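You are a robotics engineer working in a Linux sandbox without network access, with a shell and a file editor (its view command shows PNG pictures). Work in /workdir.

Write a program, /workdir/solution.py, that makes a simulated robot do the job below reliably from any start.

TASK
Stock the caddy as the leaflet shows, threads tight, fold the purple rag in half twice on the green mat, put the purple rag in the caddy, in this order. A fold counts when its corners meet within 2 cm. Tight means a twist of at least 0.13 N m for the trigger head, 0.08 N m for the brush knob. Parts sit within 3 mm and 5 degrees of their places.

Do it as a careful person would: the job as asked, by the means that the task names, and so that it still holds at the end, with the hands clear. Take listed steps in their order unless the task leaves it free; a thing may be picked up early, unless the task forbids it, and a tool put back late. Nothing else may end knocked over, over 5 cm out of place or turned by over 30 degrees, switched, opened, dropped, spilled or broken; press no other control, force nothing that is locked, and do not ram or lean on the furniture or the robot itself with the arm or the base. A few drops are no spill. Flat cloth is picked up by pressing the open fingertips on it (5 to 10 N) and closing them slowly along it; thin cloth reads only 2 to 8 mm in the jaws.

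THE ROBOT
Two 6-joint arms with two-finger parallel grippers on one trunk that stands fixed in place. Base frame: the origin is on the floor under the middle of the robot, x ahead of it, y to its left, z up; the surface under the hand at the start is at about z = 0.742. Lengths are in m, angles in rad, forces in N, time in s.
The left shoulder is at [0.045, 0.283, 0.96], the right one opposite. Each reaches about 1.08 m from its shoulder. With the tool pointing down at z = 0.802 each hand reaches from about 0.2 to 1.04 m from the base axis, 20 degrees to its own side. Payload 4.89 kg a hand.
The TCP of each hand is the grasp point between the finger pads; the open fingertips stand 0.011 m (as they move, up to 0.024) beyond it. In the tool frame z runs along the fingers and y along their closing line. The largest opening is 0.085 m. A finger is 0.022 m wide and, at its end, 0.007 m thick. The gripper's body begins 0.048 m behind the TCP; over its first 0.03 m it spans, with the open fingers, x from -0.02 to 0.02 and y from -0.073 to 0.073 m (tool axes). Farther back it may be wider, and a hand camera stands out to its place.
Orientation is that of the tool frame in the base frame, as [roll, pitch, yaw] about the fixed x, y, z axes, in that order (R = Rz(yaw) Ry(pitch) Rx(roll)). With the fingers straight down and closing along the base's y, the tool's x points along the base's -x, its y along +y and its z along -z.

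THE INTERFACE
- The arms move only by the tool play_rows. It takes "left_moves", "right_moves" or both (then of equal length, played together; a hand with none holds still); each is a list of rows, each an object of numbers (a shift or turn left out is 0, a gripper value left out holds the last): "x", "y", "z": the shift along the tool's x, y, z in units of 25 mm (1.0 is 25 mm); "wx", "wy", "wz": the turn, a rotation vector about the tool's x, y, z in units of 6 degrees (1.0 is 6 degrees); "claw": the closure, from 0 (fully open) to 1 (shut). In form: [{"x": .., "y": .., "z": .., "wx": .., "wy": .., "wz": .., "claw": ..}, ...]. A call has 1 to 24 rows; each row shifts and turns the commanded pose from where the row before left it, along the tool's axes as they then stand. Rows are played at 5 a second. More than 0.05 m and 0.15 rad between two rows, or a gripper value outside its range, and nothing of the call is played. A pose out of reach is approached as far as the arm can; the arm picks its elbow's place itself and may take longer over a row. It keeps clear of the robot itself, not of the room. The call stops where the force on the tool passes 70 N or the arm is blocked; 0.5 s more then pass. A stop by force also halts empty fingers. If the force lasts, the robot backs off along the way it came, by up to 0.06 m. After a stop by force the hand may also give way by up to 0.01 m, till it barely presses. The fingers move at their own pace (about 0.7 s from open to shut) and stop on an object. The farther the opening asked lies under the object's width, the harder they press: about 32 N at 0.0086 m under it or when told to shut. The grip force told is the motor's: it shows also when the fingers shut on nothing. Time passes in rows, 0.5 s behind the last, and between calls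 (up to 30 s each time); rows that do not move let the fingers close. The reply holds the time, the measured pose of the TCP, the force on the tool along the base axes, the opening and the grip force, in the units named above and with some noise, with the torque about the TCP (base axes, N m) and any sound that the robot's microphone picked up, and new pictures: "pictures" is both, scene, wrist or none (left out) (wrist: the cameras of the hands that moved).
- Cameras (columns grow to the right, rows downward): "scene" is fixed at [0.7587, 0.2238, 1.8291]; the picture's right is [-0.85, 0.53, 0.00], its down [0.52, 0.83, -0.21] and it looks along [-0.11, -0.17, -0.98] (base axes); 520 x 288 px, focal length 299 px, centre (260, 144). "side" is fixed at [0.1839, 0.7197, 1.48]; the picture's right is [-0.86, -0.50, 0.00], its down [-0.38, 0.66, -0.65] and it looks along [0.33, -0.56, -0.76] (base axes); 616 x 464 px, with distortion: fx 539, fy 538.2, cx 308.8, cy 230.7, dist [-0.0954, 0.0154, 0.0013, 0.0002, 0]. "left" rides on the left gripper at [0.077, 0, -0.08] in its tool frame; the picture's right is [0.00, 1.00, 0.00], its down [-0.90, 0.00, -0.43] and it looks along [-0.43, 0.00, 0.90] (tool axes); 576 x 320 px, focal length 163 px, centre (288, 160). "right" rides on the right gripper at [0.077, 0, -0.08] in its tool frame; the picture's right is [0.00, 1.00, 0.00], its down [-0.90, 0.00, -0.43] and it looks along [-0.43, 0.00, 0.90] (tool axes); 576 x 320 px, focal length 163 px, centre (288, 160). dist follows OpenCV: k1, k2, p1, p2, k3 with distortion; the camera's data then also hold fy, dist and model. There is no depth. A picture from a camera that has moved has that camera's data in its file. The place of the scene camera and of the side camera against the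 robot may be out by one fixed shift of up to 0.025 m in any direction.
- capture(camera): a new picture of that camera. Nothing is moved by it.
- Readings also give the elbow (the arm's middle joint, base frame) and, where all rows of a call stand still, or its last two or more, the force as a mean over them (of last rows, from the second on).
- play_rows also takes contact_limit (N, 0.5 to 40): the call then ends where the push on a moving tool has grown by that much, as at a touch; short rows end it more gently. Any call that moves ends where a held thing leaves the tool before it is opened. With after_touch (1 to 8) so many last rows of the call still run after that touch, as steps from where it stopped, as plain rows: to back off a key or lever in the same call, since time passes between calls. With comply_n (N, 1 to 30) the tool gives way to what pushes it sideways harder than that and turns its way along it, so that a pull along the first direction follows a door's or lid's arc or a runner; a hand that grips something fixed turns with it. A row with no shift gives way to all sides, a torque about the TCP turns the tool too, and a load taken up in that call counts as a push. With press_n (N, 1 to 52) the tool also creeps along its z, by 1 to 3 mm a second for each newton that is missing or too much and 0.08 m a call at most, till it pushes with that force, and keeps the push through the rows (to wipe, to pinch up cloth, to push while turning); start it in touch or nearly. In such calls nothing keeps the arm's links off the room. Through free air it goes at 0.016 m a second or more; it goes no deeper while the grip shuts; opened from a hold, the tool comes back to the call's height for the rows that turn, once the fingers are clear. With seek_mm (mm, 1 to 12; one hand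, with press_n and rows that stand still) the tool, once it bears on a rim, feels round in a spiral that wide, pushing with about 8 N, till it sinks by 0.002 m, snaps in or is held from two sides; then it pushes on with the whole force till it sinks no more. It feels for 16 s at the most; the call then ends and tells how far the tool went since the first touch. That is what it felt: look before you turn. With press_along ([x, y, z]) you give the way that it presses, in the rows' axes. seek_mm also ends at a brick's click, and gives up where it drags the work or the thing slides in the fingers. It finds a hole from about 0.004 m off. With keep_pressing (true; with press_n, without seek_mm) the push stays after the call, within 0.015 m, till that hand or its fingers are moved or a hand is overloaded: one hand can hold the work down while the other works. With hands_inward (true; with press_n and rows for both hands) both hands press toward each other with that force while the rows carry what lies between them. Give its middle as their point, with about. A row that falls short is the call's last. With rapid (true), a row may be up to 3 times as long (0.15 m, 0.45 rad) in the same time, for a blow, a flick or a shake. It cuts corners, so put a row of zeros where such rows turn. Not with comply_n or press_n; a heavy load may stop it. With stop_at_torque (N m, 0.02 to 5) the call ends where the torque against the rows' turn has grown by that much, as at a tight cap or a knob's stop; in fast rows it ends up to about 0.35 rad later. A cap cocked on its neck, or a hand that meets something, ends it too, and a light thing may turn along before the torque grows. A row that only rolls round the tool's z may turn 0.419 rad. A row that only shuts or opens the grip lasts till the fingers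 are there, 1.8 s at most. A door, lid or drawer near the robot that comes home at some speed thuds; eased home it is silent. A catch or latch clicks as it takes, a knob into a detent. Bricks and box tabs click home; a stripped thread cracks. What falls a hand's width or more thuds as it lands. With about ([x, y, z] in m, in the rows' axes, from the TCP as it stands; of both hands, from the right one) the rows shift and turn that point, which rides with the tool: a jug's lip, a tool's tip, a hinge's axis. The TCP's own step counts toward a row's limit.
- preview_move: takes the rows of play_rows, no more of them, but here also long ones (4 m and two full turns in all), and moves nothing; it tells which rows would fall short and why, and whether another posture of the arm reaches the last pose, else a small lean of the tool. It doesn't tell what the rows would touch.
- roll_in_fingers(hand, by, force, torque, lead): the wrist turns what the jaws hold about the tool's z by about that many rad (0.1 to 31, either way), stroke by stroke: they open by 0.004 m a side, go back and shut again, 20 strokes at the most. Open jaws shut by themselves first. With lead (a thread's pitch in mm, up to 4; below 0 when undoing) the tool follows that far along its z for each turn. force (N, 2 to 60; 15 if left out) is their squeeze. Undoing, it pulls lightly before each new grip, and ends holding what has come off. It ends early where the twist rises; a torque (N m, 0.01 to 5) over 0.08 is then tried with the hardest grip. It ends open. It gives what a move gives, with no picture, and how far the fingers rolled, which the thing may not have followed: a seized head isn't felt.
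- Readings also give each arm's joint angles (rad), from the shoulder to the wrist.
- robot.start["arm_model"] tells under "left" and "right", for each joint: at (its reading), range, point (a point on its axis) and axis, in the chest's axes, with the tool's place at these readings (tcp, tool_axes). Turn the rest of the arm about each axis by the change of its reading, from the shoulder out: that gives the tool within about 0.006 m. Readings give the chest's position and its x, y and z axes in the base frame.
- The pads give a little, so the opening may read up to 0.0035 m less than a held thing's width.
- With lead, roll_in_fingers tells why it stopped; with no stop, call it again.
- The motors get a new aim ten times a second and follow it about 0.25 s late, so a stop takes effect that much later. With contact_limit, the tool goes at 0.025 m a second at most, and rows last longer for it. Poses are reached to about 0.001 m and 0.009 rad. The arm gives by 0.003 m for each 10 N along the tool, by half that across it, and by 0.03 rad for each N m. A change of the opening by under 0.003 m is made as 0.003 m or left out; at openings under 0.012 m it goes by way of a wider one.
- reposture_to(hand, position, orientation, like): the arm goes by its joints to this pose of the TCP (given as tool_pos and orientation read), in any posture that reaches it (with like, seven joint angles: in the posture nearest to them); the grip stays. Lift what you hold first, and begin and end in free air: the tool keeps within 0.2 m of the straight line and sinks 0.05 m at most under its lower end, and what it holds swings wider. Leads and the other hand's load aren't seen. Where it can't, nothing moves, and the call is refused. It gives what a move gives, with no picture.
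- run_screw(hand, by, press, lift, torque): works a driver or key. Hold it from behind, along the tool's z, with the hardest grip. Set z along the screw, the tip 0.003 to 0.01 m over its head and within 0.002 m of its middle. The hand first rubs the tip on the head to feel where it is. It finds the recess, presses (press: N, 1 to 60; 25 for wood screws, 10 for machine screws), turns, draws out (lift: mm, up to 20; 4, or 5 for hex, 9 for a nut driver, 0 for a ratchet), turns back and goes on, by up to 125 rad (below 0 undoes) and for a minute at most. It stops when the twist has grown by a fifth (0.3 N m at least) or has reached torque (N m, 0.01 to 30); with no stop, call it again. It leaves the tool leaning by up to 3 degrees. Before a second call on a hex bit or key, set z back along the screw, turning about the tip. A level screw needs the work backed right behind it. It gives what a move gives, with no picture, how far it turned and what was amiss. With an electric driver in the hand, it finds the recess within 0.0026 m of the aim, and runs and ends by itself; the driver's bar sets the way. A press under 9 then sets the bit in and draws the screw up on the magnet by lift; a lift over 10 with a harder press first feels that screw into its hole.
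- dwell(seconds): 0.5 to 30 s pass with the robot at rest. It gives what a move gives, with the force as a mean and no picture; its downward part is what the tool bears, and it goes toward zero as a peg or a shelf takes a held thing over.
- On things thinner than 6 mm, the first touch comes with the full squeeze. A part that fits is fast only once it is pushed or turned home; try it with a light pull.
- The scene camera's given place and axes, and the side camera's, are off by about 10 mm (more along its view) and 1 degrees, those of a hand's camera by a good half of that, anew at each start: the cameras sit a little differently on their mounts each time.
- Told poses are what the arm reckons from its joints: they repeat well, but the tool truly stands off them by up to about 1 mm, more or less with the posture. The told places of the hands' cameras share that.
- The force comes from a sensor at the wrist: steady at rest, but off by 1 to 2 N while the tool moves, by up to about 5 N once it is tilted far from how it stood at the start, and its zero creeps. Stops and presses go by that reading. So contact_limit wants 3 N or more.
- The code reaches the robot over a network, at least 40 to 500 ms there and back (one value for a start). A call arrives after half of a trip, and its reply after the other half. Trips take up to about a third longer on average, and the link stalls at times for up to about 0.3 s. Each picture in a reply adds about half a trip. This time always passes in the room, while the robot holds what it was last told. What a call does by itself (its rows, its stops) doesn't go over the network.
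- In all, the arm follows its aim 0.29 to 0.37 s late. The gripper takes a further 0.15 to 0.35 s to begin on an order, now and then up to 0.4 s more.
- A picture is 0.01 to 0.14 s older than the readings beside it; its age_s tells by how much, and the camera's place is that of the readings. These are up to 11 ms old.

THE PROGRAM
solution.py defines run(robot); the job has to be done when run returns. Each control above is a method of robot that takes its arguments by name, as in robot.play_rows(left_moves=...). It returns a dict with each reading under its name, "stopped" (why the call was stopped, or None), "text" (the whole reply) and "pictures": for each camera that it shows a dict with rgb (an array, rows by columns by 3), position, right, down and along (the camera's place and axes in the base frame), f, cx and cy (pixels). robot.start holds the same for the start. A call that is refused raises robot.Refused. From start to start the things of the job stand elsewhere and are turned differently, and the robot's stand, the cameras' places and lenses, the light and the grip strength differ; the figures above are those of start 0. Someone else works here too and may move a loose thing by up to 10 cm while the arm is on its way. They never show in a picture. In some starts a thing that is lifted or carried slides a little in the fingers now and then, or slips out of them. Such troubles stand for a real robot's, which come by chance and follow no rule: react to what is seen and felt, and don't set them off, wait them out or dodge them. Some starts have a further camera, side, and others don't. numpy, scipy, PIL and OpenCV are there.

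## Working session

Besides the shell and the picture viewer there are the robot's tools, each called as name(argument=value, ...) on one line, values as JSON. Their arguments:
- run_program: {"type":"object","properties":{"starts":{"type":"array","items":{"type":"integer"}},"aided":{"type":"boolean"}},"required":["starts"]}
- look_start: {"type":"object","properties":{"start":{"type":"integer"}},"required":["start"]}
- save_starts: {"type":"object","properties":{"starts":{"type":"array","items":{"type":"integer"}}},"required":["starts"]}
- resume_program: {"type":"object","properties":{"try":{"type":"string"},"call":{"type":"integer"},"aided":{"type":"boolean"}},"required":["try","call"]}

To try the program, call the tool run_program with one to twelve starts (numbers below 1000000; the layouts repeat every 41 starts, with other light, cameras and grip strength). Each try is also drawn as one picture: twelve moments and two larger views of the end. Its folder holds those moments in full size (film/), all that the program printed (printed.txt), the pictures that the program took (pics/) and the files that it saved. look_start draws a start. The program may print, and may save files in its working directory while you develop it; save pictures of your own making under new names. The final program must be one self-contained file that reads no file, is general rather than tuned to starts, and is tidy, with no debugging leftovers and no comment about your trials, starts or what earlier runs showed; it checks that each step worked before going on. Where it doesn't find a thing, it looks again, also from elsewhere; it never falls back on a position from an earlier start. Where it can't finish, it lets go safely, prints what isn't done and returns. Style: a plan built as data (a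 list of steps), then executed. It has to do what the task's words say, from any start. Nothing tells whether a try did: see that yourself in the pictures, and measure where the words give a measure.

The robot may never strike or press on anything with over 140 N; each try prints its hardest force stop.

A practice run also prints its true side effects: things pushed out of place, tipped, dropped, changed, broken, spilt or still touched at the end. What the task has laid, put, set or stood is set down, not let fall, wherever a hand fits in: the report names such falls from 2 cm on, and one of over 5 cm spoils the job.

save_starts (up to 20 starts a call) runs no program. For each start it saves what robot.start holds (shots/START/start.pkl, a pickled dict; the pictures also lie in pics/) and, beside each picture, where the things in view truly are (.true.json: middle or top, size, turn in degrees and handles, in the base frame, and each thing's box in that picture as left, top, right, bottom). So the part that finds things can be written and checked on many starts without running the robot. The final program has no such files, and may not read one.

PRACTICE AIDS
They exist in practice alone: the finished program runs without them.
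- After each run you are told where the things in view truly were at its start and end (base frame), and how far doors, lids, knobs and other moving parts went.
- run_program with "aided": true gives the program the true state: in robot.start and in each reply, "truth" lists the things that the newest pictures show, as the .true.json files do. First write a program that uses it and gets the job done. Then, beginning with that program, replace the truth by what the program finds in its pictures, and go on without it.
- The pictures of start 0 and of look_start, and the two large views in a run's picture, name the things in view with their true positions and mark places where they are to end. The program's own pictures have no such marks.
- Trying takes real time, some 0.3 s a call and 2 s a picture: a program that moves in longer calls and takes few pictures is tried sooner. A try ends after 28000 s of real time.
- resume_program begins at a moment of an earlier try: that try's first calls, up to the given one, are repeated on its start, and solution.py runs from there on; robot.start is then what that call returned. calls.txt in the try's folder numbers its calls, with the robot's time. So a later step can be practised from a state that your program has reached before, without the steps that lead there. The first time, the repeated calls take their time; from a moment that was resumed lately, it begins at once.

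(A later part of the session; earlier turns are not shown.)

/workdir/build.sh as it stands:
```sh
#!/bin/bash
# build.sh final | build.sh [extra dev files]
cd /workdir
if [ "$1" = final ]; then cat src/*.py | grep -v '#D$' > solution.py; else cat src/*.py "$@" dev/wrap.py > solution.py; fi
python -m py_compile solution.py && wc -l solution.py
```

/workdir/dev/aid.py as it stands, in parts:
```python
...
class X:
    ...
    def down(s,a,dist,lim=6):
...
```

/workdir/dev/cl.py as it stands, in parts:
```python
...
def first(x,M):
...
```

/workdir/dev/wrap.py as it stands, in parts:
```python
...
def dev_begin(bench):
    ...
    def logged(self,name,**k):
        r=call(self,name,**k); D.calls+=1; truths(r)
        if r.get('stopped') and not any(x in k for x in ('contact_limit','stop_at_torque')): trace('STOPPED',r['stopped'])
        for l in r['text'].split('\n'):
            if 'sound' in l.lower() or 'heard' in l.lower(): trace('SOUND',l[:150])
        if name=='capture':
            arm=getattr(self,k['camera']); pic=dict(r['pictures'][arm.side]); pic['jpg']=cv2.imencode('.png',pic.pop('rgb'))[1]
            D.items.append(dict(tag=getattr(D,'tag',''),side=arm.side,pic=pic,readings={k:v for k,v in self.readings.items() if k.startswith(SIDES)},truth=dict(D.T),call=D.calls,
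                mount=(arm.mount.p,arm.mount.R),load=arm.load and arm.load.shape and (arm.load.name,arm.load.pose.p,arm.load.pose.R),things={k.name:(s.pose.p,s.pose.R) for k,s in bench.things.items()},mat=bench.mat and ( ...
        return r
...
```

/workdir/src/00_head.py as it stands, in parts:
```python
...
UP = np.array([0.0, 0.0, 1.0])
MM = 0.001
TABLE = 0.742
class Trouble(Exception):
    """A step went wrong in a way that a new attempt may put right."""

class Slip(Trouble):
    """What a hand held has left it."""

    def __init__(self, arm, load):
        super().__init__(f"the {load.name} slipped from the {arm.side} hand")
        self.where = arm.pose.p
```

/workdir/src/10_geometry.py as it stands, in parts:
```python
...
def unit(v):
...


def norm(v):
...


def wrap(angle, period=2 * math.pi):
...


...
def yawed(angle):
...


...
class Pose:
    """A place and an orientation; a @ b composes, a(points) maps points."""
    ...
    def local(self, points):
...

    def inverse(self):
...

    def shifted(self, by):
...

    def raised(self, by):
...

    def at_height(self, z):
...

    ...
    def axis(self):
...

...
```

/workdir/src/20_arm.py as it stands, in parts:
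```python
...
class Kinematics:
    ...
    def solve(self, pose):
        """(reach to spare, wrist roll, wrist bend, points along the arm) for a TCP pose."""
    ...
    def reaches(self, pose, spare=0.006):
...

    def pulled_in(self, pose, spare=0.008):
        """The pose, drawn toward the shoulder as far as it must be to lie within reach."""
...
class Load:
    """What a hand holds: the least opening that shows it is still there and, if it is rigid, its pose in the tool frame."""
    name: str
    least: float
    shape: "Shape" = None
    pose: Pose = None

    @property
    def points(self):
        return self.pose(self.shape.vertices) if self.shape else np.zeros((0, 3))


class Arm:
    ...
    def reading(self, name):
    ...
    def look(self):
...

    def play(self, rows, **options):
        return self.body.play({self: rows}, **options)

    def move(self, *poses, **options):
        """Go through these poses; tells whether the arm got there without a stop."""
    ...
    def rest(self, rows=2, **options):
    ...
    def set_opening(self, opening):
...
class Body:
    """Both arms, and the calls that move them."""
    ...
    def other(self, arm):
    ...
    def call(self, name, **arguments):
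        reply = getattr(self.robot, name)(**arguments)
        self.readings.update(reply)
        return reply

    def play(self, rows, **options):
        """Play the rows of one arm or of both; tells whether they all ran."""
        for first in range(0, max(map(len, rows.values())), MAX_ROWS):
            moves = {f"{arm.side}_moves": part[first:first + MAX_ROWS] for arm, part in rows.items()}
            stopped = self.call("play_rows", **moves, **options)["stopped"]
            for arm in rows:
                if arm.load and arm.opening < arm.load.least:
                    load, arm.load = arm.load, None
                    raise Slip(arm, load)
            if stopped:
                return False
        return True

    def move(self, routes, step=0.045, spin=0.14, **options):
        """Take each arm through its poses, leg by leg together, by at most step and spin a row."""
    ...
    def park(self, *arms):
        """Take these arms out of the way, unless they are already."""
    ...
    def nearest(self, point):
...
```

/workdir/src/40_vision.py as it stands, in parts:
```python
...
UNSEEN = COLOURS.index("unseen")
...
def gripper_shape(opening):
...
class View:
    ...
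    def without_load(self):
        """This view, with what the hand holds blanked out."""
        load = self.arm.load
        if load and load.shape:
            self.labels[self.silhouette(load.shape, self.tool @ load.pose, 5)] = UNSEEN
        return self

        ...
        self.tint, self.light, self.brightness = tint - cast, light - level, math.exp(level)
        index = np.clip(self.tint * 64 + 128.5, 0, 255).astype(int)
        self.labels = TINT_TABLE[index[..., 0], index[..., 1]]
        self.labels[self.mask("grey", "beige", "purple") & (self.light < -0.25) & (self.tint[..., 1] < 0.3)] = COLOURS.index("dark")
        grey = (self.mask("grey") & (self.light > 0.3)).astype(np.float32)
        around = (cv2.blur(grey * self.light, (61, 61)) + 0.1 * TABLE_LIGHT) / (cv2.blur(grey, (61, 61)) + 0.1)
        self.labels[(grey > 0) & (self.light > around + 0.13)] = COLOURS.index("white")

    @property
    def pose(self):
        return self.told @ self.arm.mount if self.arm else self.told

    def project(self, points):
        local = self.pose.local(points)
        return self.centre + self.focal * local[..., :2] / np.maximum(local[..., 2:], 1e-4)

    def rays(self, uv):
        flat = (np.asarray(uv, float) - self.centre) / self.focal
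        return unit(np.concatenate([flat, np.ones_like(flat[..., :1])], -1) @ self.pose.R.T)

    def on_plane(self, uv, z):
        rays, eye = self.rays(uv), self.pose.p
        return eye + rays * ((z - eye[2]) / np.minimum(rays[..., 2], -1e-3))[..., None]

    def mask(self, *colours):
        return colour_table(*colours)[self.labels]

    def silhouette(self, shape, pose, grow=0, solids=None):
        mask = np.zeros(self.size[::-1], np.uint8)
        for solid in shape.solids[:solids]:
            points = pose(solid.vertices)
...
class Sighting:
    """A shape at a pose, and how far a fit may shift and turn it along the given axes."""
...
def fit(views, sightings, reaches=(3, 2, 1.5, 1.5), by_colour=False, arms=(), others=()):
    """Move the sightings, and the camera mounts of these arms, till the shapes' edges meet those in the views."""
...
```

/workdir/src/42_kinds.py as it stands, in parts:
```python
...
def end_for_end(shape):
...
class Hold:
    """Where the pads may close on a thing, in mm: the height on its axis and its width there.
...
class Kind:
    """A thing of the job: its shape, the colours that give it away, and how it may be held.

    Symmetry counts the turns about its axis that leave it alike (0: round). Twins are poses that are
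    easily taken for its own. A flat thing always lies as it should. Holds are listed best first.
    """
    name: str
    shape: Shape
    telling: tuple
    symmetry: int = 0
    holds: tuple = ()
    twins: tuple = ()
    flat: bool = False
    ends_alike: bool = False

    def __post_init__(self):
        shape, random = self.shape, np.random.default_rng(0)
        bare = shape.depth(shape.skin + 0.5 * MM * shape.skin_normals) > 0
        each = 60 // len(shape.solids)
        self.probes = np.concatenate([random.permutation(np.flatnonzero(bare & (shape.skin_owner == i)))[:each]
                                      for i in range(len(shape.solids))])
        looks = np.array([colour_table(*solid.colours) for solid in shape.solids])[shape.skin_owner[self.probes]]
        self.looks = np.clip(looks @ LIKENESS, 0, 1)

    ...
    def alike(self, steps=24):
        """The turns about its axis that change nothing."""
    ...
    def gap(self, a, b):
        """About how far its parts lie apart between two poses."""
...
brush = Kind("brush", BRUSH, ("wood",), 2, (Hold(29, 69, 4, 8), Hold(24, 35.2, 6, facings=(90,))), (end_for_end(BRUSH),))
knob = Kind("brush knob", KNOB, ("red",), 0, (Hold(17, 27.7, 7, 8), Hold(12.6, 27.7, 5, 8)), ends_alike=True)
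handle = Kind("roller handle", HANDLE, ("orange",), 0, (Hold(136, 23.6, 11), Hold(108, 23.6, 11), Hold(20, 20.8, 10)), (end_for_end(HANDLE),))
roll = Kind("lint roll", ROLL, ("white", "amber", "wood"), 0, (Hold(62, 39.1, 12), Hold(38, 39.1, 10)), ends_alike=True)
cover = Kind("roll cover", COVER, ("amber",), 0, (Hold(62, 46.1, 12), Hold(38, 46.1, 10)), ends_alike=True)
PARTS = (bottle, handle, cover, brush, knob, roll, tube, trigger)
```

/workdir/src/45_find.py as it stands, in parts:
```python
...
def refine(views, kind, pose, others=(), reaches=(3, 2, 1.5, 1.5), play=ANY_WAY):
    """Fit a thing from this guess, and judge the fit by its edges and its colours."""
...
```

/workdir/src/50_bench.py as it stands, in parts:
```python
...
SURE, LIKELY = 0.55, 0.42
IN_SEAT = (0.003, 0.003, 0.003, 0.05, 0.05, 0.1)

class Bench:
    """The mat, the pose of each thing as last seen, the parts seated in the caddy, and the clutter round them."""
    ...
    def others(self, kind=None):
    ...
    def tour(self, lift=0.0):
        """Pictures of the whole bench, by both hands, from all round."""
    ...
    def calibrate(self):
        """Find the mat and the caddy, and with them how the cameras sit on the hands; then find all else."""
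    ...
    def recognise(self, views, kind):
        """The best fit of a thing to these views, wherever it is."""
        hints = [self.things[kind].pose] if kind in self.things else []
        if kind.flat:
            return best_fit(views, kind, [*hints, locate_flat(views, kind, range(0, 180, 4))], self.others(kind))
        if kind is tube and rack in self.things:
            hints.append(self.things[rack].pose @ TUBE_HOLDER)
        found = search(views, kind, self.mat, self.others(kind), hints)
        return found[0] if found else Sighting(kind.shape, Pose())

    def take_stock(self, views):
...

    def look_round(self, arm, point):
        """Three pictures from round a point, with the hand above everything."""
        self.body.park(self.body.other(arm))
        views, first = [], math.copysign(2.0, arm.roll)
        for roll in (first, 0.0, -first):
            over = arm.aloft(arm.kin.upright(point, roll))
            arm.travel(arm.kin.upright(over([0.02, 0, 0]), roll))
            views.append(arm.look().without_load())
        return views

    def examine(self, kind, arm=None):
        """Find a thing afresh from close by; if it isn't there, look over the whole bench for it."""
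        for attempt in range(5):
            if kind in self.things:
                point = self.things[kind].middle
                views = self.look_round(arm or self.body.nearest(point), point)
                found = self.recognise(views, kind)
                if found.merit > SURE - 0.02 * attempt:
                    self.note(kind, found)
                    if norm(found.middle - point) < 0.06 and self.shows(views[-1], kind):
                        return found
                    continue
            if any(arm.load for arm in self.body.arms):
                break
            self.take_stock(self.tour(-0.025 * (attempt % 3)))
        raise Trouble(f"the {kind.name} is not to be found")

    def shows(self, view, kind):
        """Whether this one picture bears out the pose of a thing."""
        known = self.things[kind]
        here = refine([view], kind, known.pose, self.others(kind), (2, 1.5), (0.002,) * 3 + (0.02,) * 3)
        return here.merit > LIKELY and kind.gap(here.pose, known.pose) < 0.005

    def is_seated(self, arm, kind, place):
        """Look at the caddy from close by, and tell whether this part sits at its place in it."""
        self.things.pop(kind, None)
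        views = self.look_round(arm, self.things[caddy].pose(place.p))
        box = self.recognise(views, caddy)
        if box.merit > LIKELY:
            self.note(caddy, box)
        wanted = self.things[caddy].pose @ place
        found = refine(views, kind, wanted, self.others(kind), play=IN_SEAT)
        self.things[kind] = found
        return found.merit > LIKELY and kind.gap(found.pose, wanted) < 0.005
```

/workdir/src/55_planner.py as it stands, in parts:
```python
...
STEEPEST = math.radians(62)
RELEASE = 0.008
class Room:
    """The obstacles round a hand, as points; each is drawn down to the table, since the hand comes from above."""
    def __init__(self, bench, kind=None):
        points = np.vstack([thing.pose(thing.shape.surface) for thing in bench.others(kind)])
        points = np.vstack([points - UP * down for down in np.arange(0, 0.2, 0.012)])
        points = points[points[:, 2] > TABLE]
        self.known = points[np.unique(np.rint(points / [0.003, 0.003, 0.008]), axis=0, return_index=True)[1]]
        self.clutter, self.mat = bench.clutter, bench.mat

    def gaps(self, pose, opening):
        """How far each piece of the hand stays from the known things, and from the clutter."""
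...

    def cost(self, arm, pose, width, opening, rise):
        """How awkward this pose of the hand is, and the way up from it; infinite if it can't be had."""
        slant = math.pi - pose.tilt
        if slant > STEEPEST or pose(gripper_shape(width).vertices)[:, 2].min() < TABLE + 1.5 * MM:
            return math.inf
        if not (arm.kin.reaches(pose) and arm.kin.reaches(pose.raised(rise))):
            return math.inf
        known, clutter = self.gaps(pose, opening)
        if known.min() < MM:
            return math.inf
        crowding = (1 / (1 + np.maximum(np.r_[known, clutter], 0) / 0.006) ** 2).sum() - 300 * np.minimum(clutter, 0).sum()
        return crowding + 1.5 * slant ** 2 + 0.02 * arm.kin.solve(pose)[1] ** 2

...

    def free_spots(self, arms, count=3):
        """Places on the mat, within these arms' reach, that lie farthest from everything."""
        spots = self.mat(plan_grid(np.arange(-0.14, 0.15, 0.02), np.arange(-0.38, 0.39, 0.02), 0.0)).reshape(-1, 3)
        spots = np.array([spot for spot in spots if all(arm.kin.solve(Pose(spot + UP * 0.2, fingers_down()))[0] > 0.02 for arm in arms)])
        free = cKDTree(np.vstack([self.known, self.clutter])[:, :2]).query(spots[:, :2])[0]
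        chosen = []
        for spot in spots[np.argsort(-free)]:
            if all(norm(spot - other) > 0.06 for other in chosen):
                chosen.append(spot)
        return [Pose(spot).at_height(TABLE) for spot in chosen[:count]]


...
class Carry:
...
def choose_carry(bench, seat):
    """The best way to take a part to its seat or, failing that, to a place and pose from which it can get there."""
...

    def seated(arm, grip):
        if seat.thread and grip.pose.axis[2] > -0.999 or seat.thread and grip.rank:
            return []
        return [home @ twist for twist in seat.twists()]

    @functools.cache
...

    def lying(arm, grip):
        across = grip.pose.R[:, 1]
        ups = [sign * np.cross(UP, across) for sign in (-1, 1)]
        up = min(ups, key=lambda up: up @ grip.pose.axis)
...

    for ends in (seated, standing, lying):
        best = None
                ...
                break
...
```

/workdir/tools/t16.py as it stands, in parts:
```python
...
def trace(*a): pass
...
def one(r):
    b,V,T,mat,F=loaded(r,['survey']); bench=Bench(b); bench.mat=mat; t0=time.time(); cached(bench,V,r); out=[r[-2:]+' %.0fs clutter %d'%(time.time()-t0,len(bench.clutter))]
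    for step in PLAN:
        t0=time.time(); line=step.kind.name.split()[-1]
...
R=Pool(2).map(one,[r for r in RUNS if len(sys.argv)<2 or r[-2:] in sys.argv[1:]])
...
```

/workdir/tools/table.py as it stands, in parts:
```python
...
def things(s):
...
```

```bash
cd /workdir; python - <<'E'
def sub(f,a,b,n=1):
    s=open(f).read(); assert s.count(a)>=1,(f,a); open(f,'w').write(s.replace(a,b) if n==0 else s.replace(a,b,n))
sub('src/00_head.py','''class Slip(Trouble):
    """What a hand held has left it."""

    def __init__(self, arm, load):
        super().__init__(f"the {load.name} slipped from the {arm.side} hand")
        self.where = arm.pose.p


''','')
f='src/20_arm.py'
sub(f,'''    """What a hand holds: the least opening that shows it is still there and, if it is rigid, its pose in the tool frame."""
    name: str
    least: float
    shape: "Shape" = None
    pose: Pose = None

    @property
    def points(self):
        return self.pose(self.shape.vertices) if self.shape else np.zeros((0, 3))
''','''    """What a hand holds, and the least opening that shows it is still there.

    A rigid part also has its kind, its pose in the tool frame, and the pose from which it was taken.
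    """
    name: str
    least: float
    kind: "Kind" = None
    pose: Pose = None
    origin: Pose = None

    @property
    def points(self):
        return self.pose(self.kind.shape.vertices) if self.kind else np.zeros((0, 3))
''')
sub(f,'''    @property
    def roll(self):''','''    @property
    def moment(self):
        return np.array(self.reading("moment"))

    @property
    def held(self):
        """The pose of the part in the hand."""
        return self.pose @ self.load.pose

    def holding(self, pose):
        """The pose of the tool that puts the part in the hand at this pose."""
        return pose @ self.load.pose.inverse()

    @property
    def roll(self):''')
sub(f,'''        reply = getattr(self.robot, name)(**arguments)
''','''        try:
            reply = getattr(self.robot, name)(**arguments)
        except self.robot.Refused as refusal:
            raise Trouble(f"the robot refused a move ({refusal})") from None
''')
sub(f,'''                    load, arm.load = arm.load, None
                    raise Slip(arm, load)
''','''                    load, arm.load = arm.load, None
                    raise Trouble(f"the {load.name} slipped from the {arm.side} hand")
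''')
sub(f,'''**options)


    def travel(self, goals):''','''**options)

    def travel(self, goals):''')
sub('src/40_vision.py','''        if load and load.shape:
            self.labels[self.silhouette(load.shape, self.tool @ load.pose, 5)] = UNSEEN''','''        if load and load.kind:
            self.labels[self.silhouette(load.kind.shape, self.tool @ load.pose, 5)] = UNSEEN''')
f='src/42_kinds.py'
sub(f,'''easily taken for its own. A flat thing always lies as it should. Holds are listed best first.''','''easily taken for its own. A flat thing always lies as it should. Holds are listed best first.
    Its ends may look alike even though one of them is closed.''')
sub(f,'''    ends_alike: bool = False
''','''    ends_alike: bool = False
    closed_end: bool = False
''')
sub(f,'Hold(12.6, 27.7, 5, 8)), ends_alike=True)','Hold(12.6, 27.7, 5, 8)), ends_alike=True, closed_end=True)')
sub(f,'Hold(38, 46.1, 10)), ends_alike=True)','Hold(38, 46.1, 10)), ends_alike=True, closed_end=True)')
f='src/50_bench.py'
sub(f,'''        return found[0] if found else Sighting(kind.shape, Pose())
''','''        best = found[0] if found else Sighting(kind.shape, Pose())
        if kind.ends_alike and hints and kind.gap(best.pose @ end_for_end(kind.shape), hints[0]) < 0.02:
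            best.pose = best.pose @ end_for_end(kind.shape)
        return best
''')
sub(f,'''                    if norm(found.middle - point) < 0.06 and self.shows(views[-1], kind):''','''                    if norm(found.middle - point) < 0.06:''')
sub(f,'''    def shows(self, view, kind):
        """Whether this one picture bears out the pose of a thing."""
        known = self.things[kind]
        here = refine([view], kind, known.pose, self.others(kind), (2, 1.5), (0.002,) * 3 + (0.02,) * 3)
        return here.merit > LIKELY and kind.gap(here.pose, known.pose) < 0.005
''','''    def stays(self, arm, view, kind):
        """Whether a thing is still where it was seen; if this picture leaves a doubt, the hand goes to look and comes back."""
        known, pose = self.things[kind].pose, arm.pose
        here = refine([view], kind, known, self.others(kind), (2, 1.5), IN_PLACE)
        if here.score > SURE and kind.gap(here.pose, known) < 0.004:
            return True
        if kind.gap(self.examine(kind, arm).pose, known) > 0.004:
            return False
        arm.travel(pose)
        return True
''')
sub(f,'IN_SEAT = (0.003, 0.003, 0.003, 0.05, 0.05, 0.1)','IN_PLACE = (0.002, 0.002, 0.002, 0.02, 0.02, 0.02)\nIN_SEAT = (0.003, 0.003, 0.003, 0.05, 0.05, 0.1)')
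f='src/55_planner.py'
s=open(f).read()
a=s.index('    def cost(self'); b=s.index('    def free_spots')
s=s[:a]+'''    def cost(self, arm, pose, grip, opening, rise):
        """How awkward a grip is with the thing at this pose, and the way up from there; infinite if it can't be had."""
        tool = pose @ grip.pose
        slant = math.pi - tool.tilt
        if slant > STEEPEST or tool(gripper_shape(grip.width).vertices)[:, 2].min() < TABLE + 1.5 * MM:
            return math.inf
        if not (arm.kin.reaches(tool) and arm.kin.reaches(tool.raised(rise))):
            return math.inf
        known, clutter = self.gaps(tool, opening)
        if known.min() < MM:
            return math.inf
        cost = (1 / (1 + np.maximum(np.r_[known, clutter], 0) / 0.006) ** 2).sum() - 300 * np.minimum(clutter, 0).sum()
        # Near the end of its reach the arm can't rise straight.
        for lift in (0.07, 0.1, 0.13, 0.16, 0.19):
            above = arm.kin.pulled_in(tool.raised(lift))
            drawn = (above.p - tool.p) * [1, 1, 0]
            if norm(drawn) > 0.002:
                points = pose.raised(lift).shifted(drawn).local(self.known)
                if min(*next(self.gaps(above, opening)), *(solid.gap(points) for solid in self.kind.shape.solids)) < 0.003:
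                    return math.inf
                cost += 10 * norm(drawn)
        return cost + 1.5 * slant ** 2 + 0.02 * arm.kin.solve(tool)[1] ** 2

    def easiest(self, arm, poses, grip, opening, rise=0.05):
        """Of these poses of the thing, the one at which the grip costs least: (cost, pose)."""
        return min(((self.cost(arm, pose, grip, opening, rise), pose) for pose in poses), key=lambda item: item[0])

'''+s[b:]
s=s.replace('''        self.clutter, self.mat = bench.clutter, bench.mat
''','''        self.kind, self.clutter, self.mat = kind, bench.clutter, bench.mat
''')
s=s.replace('''    def seated(arm, grip):
        if seat.thread and grip.pose.axis[2] > -0.999 or seat.thread and grip.rank:
            return []
        return [home @ twist for twist in seat.twists()]
''','''    def seated(arm, grip):
        if seat.thread and (grip.rank or grip.pose.axis[2] > -0.999):
            return []
        return starts if seat.is_lodged(bench) else [home @ twist for twist in seat.twists()]
''')
s=s.replace("for ends in (seated, standing, lying):","for ends in (seated,) if seat.is_lodged(bench) else (seated, standing, lying):")
open(f,'w').write(s)
E
cat > src/60_stock.py <<'E'
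# ---------------------------------------------------------------- stocking the caddy

IN_HAND = (0.01, 0.0003, 0.01, 0.005, 0.2, 0.02)
RELAYS = 4


@dataclass
class Thread:
    """A right-handed thread: its length, the turn in degrees that takes it home, and a twist at which it is surely tight."""
    length: float
    degrees: float
    twist: float


@dataclass
class Stock:
    """A step of the leaflet: a part, where its foot ends in the caddy, and how far above that it first meets anything."""
    kind: Kind
    foot: tuple
    entry: float
    thread: Thread = None

    def __str__(self):
        return f"{'screw on' if self.thread else 'put in'} the {self.kind.name}"

    @property
    def place(self):
        return Pose(self.foot)

    def twists(self):
        """The turns about its axis with which the part may be set in, so that it ends as the leaflet shows."""
        return [Pose(R=yawed(math.radians(self.thread.degrees))) @ twist if self.thread else twist for twist in self.kind.alike()]

    def is_lodged(self, bench):
        """Whether the part was last seen in its seat, or on its thread."""
        pose = (bench.things[caddy].pose @ self.place).inverse() @ bench.things[self.kind].pose
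        return norm(pose.p[:2]) < 0.005 and pose.tilt < 0.12 and abs(pose.p[2]) < 0.004 + (self.thread.length if self.thread else 0.0)

    def do(self, bench):
        bench.examine(self.kind)
        if self.thread or not self.is_lodged(bench):
            self.fit_in(bench)
        place = Pose(self.foot, yawed((bench.things[caddy].pose.inverse() @ bench.things[self.kind].pose).yaw))
        if not bench.is_seated(self.kind, place):
            raise Trouble(f"the {self.kind.name} isn't at its place")
        bench.seated[self.kind] = place

    def fit_in(self, bench):
        """Take the part to its seat, by way of the table where it has to be stood up or handed on, and drive it home."""
        for _ in range(RELAYS):
            carry, lodged = choose_carry(bench, self), self.is_lodged(bench)
            trace("carry", carry)  #D
            arm = carry.arm
            take(bench, self.kind, carry)
            if carry.home:
                break
            set_down(bench, arm, carry.end)
            bench.examine(self.kind)
        else:
            raise Trouble(f"the {self.kind.name} doesn't come within reach of its place")
        if not lodged:
            insert(bench, arm, self, bring_over(bench, arm, self, carry.end))
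        if self.thread:
            arm.load.origin = None
            tighten(bench, arm, self, carry.grip, lodged)
        let_go(bench, arm)

    def recover(self, bench):
        """Put down what is still held, and see afresh where everything is."""
        free_hands(bench)
        bench.take_stock(bench.tour())


def take(bench, kind, carry):
    """Come up to a part, see that it is still there, and grip it."""
    arm, grip = carry.arm, carry.grip
    bench.body.park(bench.body.other(arm))
    arm.set_opening(grip.opening)
    goal = carry.start @ grip.pose
    overlap = carry.start(kind.shape.vertices)[:, 2].max() - goal(gripper_shape(grip.opening).vertices)[:, 2].min()
    before = arm.kin.pulled_in(goal.shifted(goal.axis * (overlap + 0.012) / goal.axis[2]))
    arm.travel(before)
    if not bench.stays(arm, arm.look(), kind):
        raise Trouble(f"the {kind.name} is no longer where it was")
    arrived = arm.move(goal, step=0.005, contact_limit=6)
    if arrived:
        arm.set_opening(0)
    trace("take", arrived, (goal.local(arm.pose.p) * 1000).round(1), arm.opening, grip.width)  #D
    if not arrived or abs(arm.opening - grip.width + 0.001) > 0.004:
        arm.set_opening(grip.opening)
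        arm.move(before, step=0.02)
        raise Trouble(f"the fingers didn't close well on the {kind.name}")
    held = grip.pose.inverse().shifted(-goal.local(arm.pose.p) * [1, 0, 1])
    arm.load = Load(kind.name, arm.opening - 0.006, kind, held, carry.start)
    trace("in hand grip", arm, seen_in_hand(arm, arm.look()))  #D
    del bench.things[kind]


def seen_in_hand(arm, view):
    """The best fit of the held part to the picture of the hand's own camera, also from poses to which it may have slid."""
    kind, fits = arm.load.kind, []
    for slid in (0.0, 0.006, 0.012, 0.018):
        fits.append(Sighting(kind.shape, arm.held, IN_HAND, arm.pose.R))
        fits[-1].pose = arm.held.raised(-slid)
        fit([view], fits[-1:], (5, 3, 2, 1.5, 1.5))
    return max(fits, key=lambda held: held.score)


def has_slid(arm, view):
    """Whether the picture clearly shows the held part at another pose in the fingers; if so, that pose is noted."""
    seen, assumed = seen_in_hand(arm, view), Sighting(arm.load.kind.shape, arm.held, np.array(IN_PLACE) / 2)
    fit([view], [assumed], (2, 1.5))
    trace("in hand %.2f" % assumed.score, arm, seen)  #D
    slid = seen.score > max(LIKELY, assumed.score + 0.1) and arm.load.kind.gap(seen.pose, arm.held) > 0.004
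    if slid:
        trace("SLID")  #D
        arm.load.pose = arm.pose.inverse() @ seen.pose
    return slid


def let_go(bench, arm):
    """Note where the part is, open a little, and draw the fingers back along themselves."""
    kind = arm.load.kind
    bench.things[kind], arm.load = Sighting(kind.shape, arm.held), None
    arm.set_opening(arm.opening + RELEASE + 0.002)
    arm.move(arm.kin.pulled_in(arm.pose.shifted(-0.04 * arm.pose.axis)), step=0.02)


def set_down(bench, arm, end):
    """Set the held part down at this pose, till it is felt to rest there."""
    arm.travel(arm.holding(end.raised(0.025)))
    if has_slid(arm, arm.look()):
        arm.move(arm.holding(end.raised(0.025)), step=0.01)
    arm.move(arm.holding(end.raised(0.005)), arm.holding(end.raised(-0.01)), step=0.003, contact_limit=4)
    trace("set down at", round((arm.held.p[2] - end.p[2]) * 1000, 1))  #D
    let_go(bench, arm)


def free_hands(bench):
    """Put a held part back where it came from, or leave it on its thread; lay held cloth down."""
    for arm in bench.body.arms:
        if arm.load and arm.load.origin:
            set_down(bench, arm, arm.load.origin)
        elif arm.load and arm.load.kind:
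            let_go(bench, arm)


def bring_over(bench, arm, step, end):
    """Bring the held part over its seat, and see that neither it nor the caddy has moved; gives the part's pose when home."""
    place = bench.things[caddy].pose.inverse() @ end
    for _ in range(4):
        end = bench.things[caddy].pose @ place
        arm.travel(arm.holding(end.raised(step.entry + 0.025)))
        view = arm.look()
        if not has_slid(arm, view) and bench.stays(arm, view.without_load(), caddy):
            return end
    raise Trouble(f"the {step.kind.name} or the caddy doesn't keep its place")


def insert(bench, arm, step, end):
    """Lower the held part into its seat; where it lands on a rim, feel on which side, and try again a little off it."""
    bottom = end.p[2] + (step.thread.length if step.thread else 0.0)
    random = np.random.default_rng(0)
    arm.move(arm.holding(end.raised(step.entry + 0.015)), step=0.01)
    arm.rest(3)
    free_force, free_moment = arm.force, arm.moment
    for attempt in range(16):
        height = arm.held.p[2] - bottom
        rim = height + bottom - end.p[2] - step.entry
        depths = np.r_[np.arange(0.002, min(rim + 0.005, height), 0.002), np.arange(rim + 0.007, height - 0.004, 0.004),
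                       np.arange(height - 0.003, height + 0.005, 0.0015)]
        arm.play(arm.rows([arm.pose.raised(-depth) for depth in np.unique(depths[depths > 0.001])]), contact_limit=4)
        trace("  peck", attempt, "left %.1f" % ((arm.held.p[2] - bottom) * 1000), "at", (end.local(arm.held.p) * 1000).round(1)[:2], arm.force - free_force)  #D
        if arm.held.p[2] - bottom < 0.002:
            return
        arm.rest(6, press_n=6, press_along=(-arm.pose.R[2]).tolist())
        force = arm.force - free_force
        moment = arm.moment - free_moment - np.cross(arm.held.p - arm.pose.p, force)
        trace("     press left %.1f" % ((arm.held.p[2] - bottom) * 1000), force.round(1), "rim", (np.cross(UP, moment) / max(force[2], 1) @ end.R * 1000).round(0)[:2], arm.opening)  #D
        if arm.held.p[2] - bottom < (0.0 if attempt < 3 or step.thread else 0.4 * step.entry):
            return
        if force[2] > 2:
            aside = -0.0012 * unit(np.cross(UP, moment)) + 0.0003 * random.normal(size=3) * [1, 1, 0]
            arm.move(arm.pose.raised(0.0035), arm.pose.raised(0.0035).shifted(aside))
    if step.kind.closed_end:
        # It may be meeting its seat with the closed end.
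        arm.load.pose, arm.load.origin = (pose @ end_for_end(step.kind.shape) for pose in (arm.load.pose, arm.load.origin))
    raise Trouble(f"the {step.kind.name} doesn't go into its place")


def holds_against(arm, twist):
    """Turn on by small steps, and tell whether the part comes to hold against this twist."""
    for _ in range(16):
        arm.play([{"wz": 0.12}])
        trace("    firm", arm.moment)  #D
        if arm.moment[2] >= twist:
            return True
    return False


def tighten(bench, arm, step, grip, begun):
    """Screw the held part down, stroke by stroke and slowly toward the end, till the twist tells that it is tight."""
    thread, room, begin = step.thread, Room(bench, step.kind), arm.pose
    centre, opening = arm.held.p, grip.width + RELEASE
    home = (bench.things[caddy].pose @ step.place).p[2] + begin.p[2] - centre[2]
    whole = math.radians(thread.degrees)

    def turned(angle, height):
        return begin.turned(yawed(-angle), centre).at_height(height)

    def clear_arc(way):
        return next(angle - 0.1 for angle in np.arange(0.1, 7, 0.1)
                    if not arm.kin.reaches(turned(way * angle, begin.p[2])) or min(map(min, room.gaps(turned(way * angle, home), opening))) < 0.003)

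    ahead, behind = clear_arc(1), clear_arc(-1)
    stroke = math.pi if step.kind.symmetry else min(ahead + behind, 4.0)
    trace("arc", ahead, behind)  #D
    angle, total = 0.0, 0.0
    while total < whole + 4 * math.pi:
        before, angles = arm.pose, [0.0]
        while angles[-1] < ahead - angle:
            angles.append(angles[-1] + (0.035 if begun or total + angles[-1] > whole - SLOW else 0.12))
        rows = arm.rows([before.turned(yawed(-min(part, ahead - angle)), centre) for part in angles[1:]])
        ran = not rows or arm.play(rows, press_n=4, stop_at_torque=0.7 * thread.twist)
        trace("  stroke", ran, "total %.0f" % math.degrees(total + (before.yaw - arm.pose.yaw + 0.5) % (2 * math.pi) - 0.5), "z %.1f" % ((arm.held.p[2] - TABLE) * 1000), arm.force, arm.moment, arm.opening, "yaw %.0f" % math.degrees((bench.things[caddy].pose.inverse() @ arm.held).yaw))  #D
        if not ran and holds_against(arm, thread.twist):
            return
        gone = (before.yaw - arm.pose.yaw + 0.5) % (2 * math.pi) - 0.5
        angle, total = angle + gone, total + gone
        if ran:
            angle -= stroke
            height = max(home, begin.p[2] - thread.length * total / whole)
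            take_anew(arm, opening, turned(angle + stroke / 2, height), turned(angle, height))
    raise Trouble(f"the {step.kind.name} doesn't get tight")


def take_anew(arm, opening, midway, again):
    """Open, turn back for a new stroke, and grip again; the fingers pass over a part that isn't round."""
    load, part, arm.load = arm.load, arm.held, None
    lift = 0.03 if load.kind.symmetry else 0.0
    arm.set_opening(opening + 0.002)
    arm.move(arm.pose.raised(lift), midway.raised(lift), again.raised(lift))
    if lift and not arm.move(again, step=0.005, contact_limit=8):
        raise Trouble(f"the fingers didn't get round the {load.name}")
    arm.set_opening(0)
    load.pose = Pose(load.pose.p, arm.pose.R.T @ part.R)
    arm.load = load


SLOW = 1.0
E
python - <<'E'
def sub(f,a,b,n=1):
    s=open(f).read(); assert s.count(a)>=1,(f,a); open(f,'w').write(s.replace(a,b) if n==0 else s.replace(a,b,n))
sub('/workdir/src/60_stock.py','\n\nSLOW = 1.0\n','\n')
sub('/workdir/src/60_stock.py','RELAYS = 4\n','RELAYS = 4\nLAST_BIT = 1.0\n')
sub('/workdir/src/60_stock.py','whole - SLOW','whole - LAST_BIT')
f='/workdir/src/50_bench.py'
sub(f,'''    def is_seated(self, arm, kind, place):
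        """Look at the caddy from close by, and tell whether this part sits at its place in it."""
        self.things.pop(kind, None)
        views = self.look_round(arm, self.things[caddy].pose(place.p))
''','''    def is_seated(self, kind, place):
        """Look at the caddy from close by, and tell whether this part sits at its place in it."""
        point = self.things[caddy].pose(place.p)
        views = self.look_round(self.handiest(point), point)
''')
sub(f,'''    def look_round(self, arm, point):''','''    def handiest(self, point):
        """The arm that is over this point already, else the one whose shoulder is nearer to it."""
        over = [arm for arm in self.body.arms if norm((arm.pose.p - point)[:2]) < 0.08]
        return over[0] if over else self.body.nearest(point)

    def look_round(self, arm, point):''')
sub(f,'arm or self.body.nearest(point), point)','arm or self.handiest(point), point)')
f='/workdir/dev/wrap.py'
sub(f,"load=arm.load and arm.load.shape and","load=arm.load and arm.load.kind and")
sub(f,"""        if r.get('stopped') and not any(x in k for x in ('contact_limit','stop_at_torque')): trace('STOPPED',r['stopped'])""","""        if r.get('stopped') and not any(x in r['stopped'] for x in ('torque grew','push on','touch')): trace('STOPPED',r['stopped'])""")
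E
cat > src/90_main.py <<'E'
# ---------------------------------------------------------------- the job

PLAN = [
    Survey(),
    Stock(bottle, (-0.066, 0.1012, 0.005), entry=0.0375),
    Stock(tube, (-0.066, 0.1012, 0.013), entry=0.12),
    Stock(trigger, (-0.066, 0.1012, 0.12), entry=0.021, thread=Thread(length=0.0065, degrees=735, twist=0.22)),
    Stock(brush, (0.0048, 0.1012, 0.005), entry=0.013),
    Stock(knob, (0.0048, 0.1012, 0.0385), entry=0.0125, thread=Thread(length=0.0075, degrees=2000, twist=0.15)),
    Stock(handle, (0.07, 0.1012, 0.005), entry=0.043),
    Stock(roll, (0.07, 0.1012, 0.085), entry=0.0705),
    Stock(cover, (0.07, 0.1012, 0.0865), entry=0.075),
]
ATTEMPTS = 6


def carry_out(bench, step):
    """Do a step, and after a trouble try it again; tells whether it is done."""
    trace("=====", step)  #D
    for attempt in range(ATTEMPTS):
        try:
            if attempt:
                step.recover(bench)
            step.do(bench)
            print(f"done: {step}")
            return True
        except Trouble as trouble:
            print(f"{step}: {trouble}")
            trace("TROUBLE", trouble)  #D
    return False


def run(robot):
    bench = Bench(Body(robot))
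    dev_begin(bench)  #D
    left_over = list(itertools.dropwhile(lambda step: carry_out(bench, step), PLAN))
    try:
        free_hands(bench)
        bench.body.park(*bench.body.arms)
    except Trouble as trouble:
        print(f"clear the hands: {trouble}")
    print("not done: " + "; ".join(map(str, left_over)) if left_over else "the job is done")
E
cat >> src/50_bench.py <<'E'
class Survey:
    """The first step: find the mat and all that stands on and round it."""

    def __str__(self):
        return "look over the bench"

    def do(self, bench):
        bench.calibrate()

    def recover(self, bench):
        for arm in bench.body.arms:
            arm.mount = Pose()


E
sed -i 's/^            print(f"done: {step}")$/            print(f"done: {step}")  #P/' src/90_main.py; sed -i '/#P$/d' src/90_main.py
./build.sh; export OMP_NUM_THREADS=1 OPENBLAS_NUM_THREADS=1; rm runs/015*/stock.pkl; sed -i 's/for step in PLAN:/for step in PLAN[1:9]:/' tools/t16.py; time python tools/t16.py; grep -h "stopped" runs/00[5-9]*/printed.txt | head -3
```

```text
1778 solution.py
43 47s clutter 10111 | bottle L1.7 r0 0>0 (1s) | tube L2.2 r0 0>0 (2s) | head L2.1 r1 12>0 L4.2 r1 31>60 L1.7 r0 0>0 (8s) | brush R2.5 r0 15>15 (1s) | knob R2.6 r0 0>0 (2s) | handle L1.7 r0 0>0 (3s) | roll L1.8 r0 0>0 (3s) | cover R2.2 r0 0>0 (4s)
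44 45s clutter 9983 | bottle R1.7 r0 0>0 (0s) | tube L2.2 r0 0>0 (2s) | head L1.6 r0 0>0 (1s) | brush R3.0 r0 0>0 (0s) | knob L2.4 r0 0>0 (1s) | handle L1.6 r0 0>0 (2s) | roll R2.4 r0 11>15 (2s) | cover L2.3 r0 15>15 (3s)
49 45s clutter 10436 | bottle R1.9 r0 15>15 (1s) | tube L2.2 r0 1>0 (2s) | head L6.1 r0 43>45 L1.7 r0 0>0 (6s) | brush R2.5 r0 0>0 (1s) | knob R2.2 r0 0>0 (3s) | handle L1.6 r0 0>0 (3s) | roll R1.8 r0 0>0 (4s) | cover R2.1 r0 0>0 (4s)
52 48s clutter 9032 | bottle R1.7 r0 0>0 (0s) | tube L2.2 r0 0>0 (2s) | head L2.2 r1 5>15 L4.2 r1 31>60 L1.7 r0 0>0 (3s) | brush L2.6 r0 0>0 (1s) | knob R2.2 r0 0>0 (2s) | handle L1.7 r0 0>0 (3s) | roll L2.0 r0 15>15 (4s) | cover R2.3 r0 15>15 (2s)
57 64s clutter 10384 | bottle L1.7 r0 0>0 (1s) | tube L2.3 r0 1>0 (2s) | head L1.9 r0 0>0 (1s) | brush L2.5 r0 0>0 (0s) | knob R1.6 r0 0>0 L2.2 r0 0>0 (6s) | handle L2.5 r0 30>30 (3s) | roll R2.7 r0 30>30 (2s) | cover L2.3 r0 15>15 (4s)
59 54s clutter 9998 | bottle R1.7 r0 0>0 (1s) | tube L2.4 r0 15>15 (2s) | head L1.7 r0 2>0 (0s) | brush R2.6 r0 0>0 (0s) | knob L2.2 r0 0>0 (2s) | handle L3.5 r1 13>45 (1s) | roll L1.8 r0 0>0 (4s) | cover L2.0 r0 0>0 (4s)
61 61s clutter 9995 | bottle L2.5 r0 30>30 (0s) | tube L2.3 r0 1>0 (2s) | head L4.7 r1 39>60 L1.7 r0 0>0 (1s) | brush L2.8 r0 15>15 (0s) | knob L2.2 r0 0>0 (3s) | handle L2.0 r0 17>15 (3s) | roll L1.8 r0 0>0 (4s) | cover L2.3 r0 15>15 (4s)
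63 61s clutter 10488 | bottle L1.7 r0 0>0 (0s) | tube L2.2 r0 0>0 (2s) | head L2.3 r1 6>0 L4.1 r1 31>60 L1.7 r0 0>0 (3s) | brush R2.3 r1 0>0 L3.2 r0 0>0 (2s) | knob L2.2 r0 0>0 (3s) | handle L2.3 r1 8>15 R3.5 r0 45>45 (3s) | roll R3.5 r0 41>45 (1s) | cover L2.3 r0 15>15 (4s)
66 53s clutter 9675 | bottle R1.9 r0 15>15 (0s) | tube L2.2 r0 0>0 (1s) | head L5.6 r1 44>45 L1.7 r0 0>0 (1s) | brush R2.5 r0 0>0 (0s) | knob R2.1 r0 0>0 (1s) | handle L5.3 r1 16>60 (1s) | roll R1.8 r0 0>0 (4s) | cover R2.0 r0 0>0 (4s)
67 53s clutter 9081 | bottle R1.9 r0 15>15 (0s) | tube L2.3 r0 1>0 (2s) | head L1.7 r0 0>0 (1s) | brush R2.5 r0 0>0 (0s) | knob R2.2 r0 0>0 (1s) | handle L1.6 r0 0>0 (3s) | roll R1.9 r0 0>0 (3s) | cover L2.0 r0 0>0 (4s)
71 49s clutter 9432 | bottle L1.7 r0 0>0 (0s) | tube L2.2 r0 1>0 (1s) | head L2.4 r0 26>0 (0s) | brush L2.4 r0 0>0 (0s) | knob R2.2 r0 0>0 (2s) | handle L1.6 r0 0>0 (3s) | roll R1.8 r0 0>0 (5s) | cover R2.0 r0 0>0 (5s)
77 48s clutter 8346 | bottle L1.7 r0 0>0 (0s) | tube L2.2 r0 0>0 (1s) | head L2.1 r1 7>0 L4.1 r1 31>60 R1.7 r0 0>0 (2s) | brush L2.5 r0 0>0 (0s) | knob R2.2 r0 0>0 (1s) | handle L1.6 r0 0>0 (2s) | roll R1.8 r0 0>0 (2s) | cover R2.1 r0 0>0 (3s)
 touch [0.4594, -0.2704, 0.7527] [3.141, 0.0, 3.142] F [1.0, 0.9, 1.2] w 0.0851 0.6 stopped in row 7 (right hand): the force on the tool changed by as much as was asked; the commanded pose now lies on the row's line, as far along as the tool got t 24.3 14.9
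 touch [0.4607, -0.2703, 0.7609] [3.141, 0.0, 3.142] F [0.5, 0.1, 1.2] w 0.0591 0.0 stopped in row 5 (right hand): the force on the tool changed by as much as was asked; the commanded pose now lies on the row's line, as far along as the tool got t 31.4 20.0
 touch [0.4596, -0.2698, 0.7647] [3.141, 0.0, 3.142] F [0.0, 0.8, 0.5] w 0.0383 0.2 stopped in row 4 (right hand): the force on the tool changed by as much as was asked; the commanded pose now lies on the row's line, as far along as the tool got t 38.4 24.5
real	7m2.928s
user	13m44.219s
sys	0m1.851s
```

```bash
cd /workdir; sed -i "s/('torque grew','push on','touch')/('torque grew','changed by as much')/" dev/wrap.py; ./build.sh
```

```text
1778 solution.py
```

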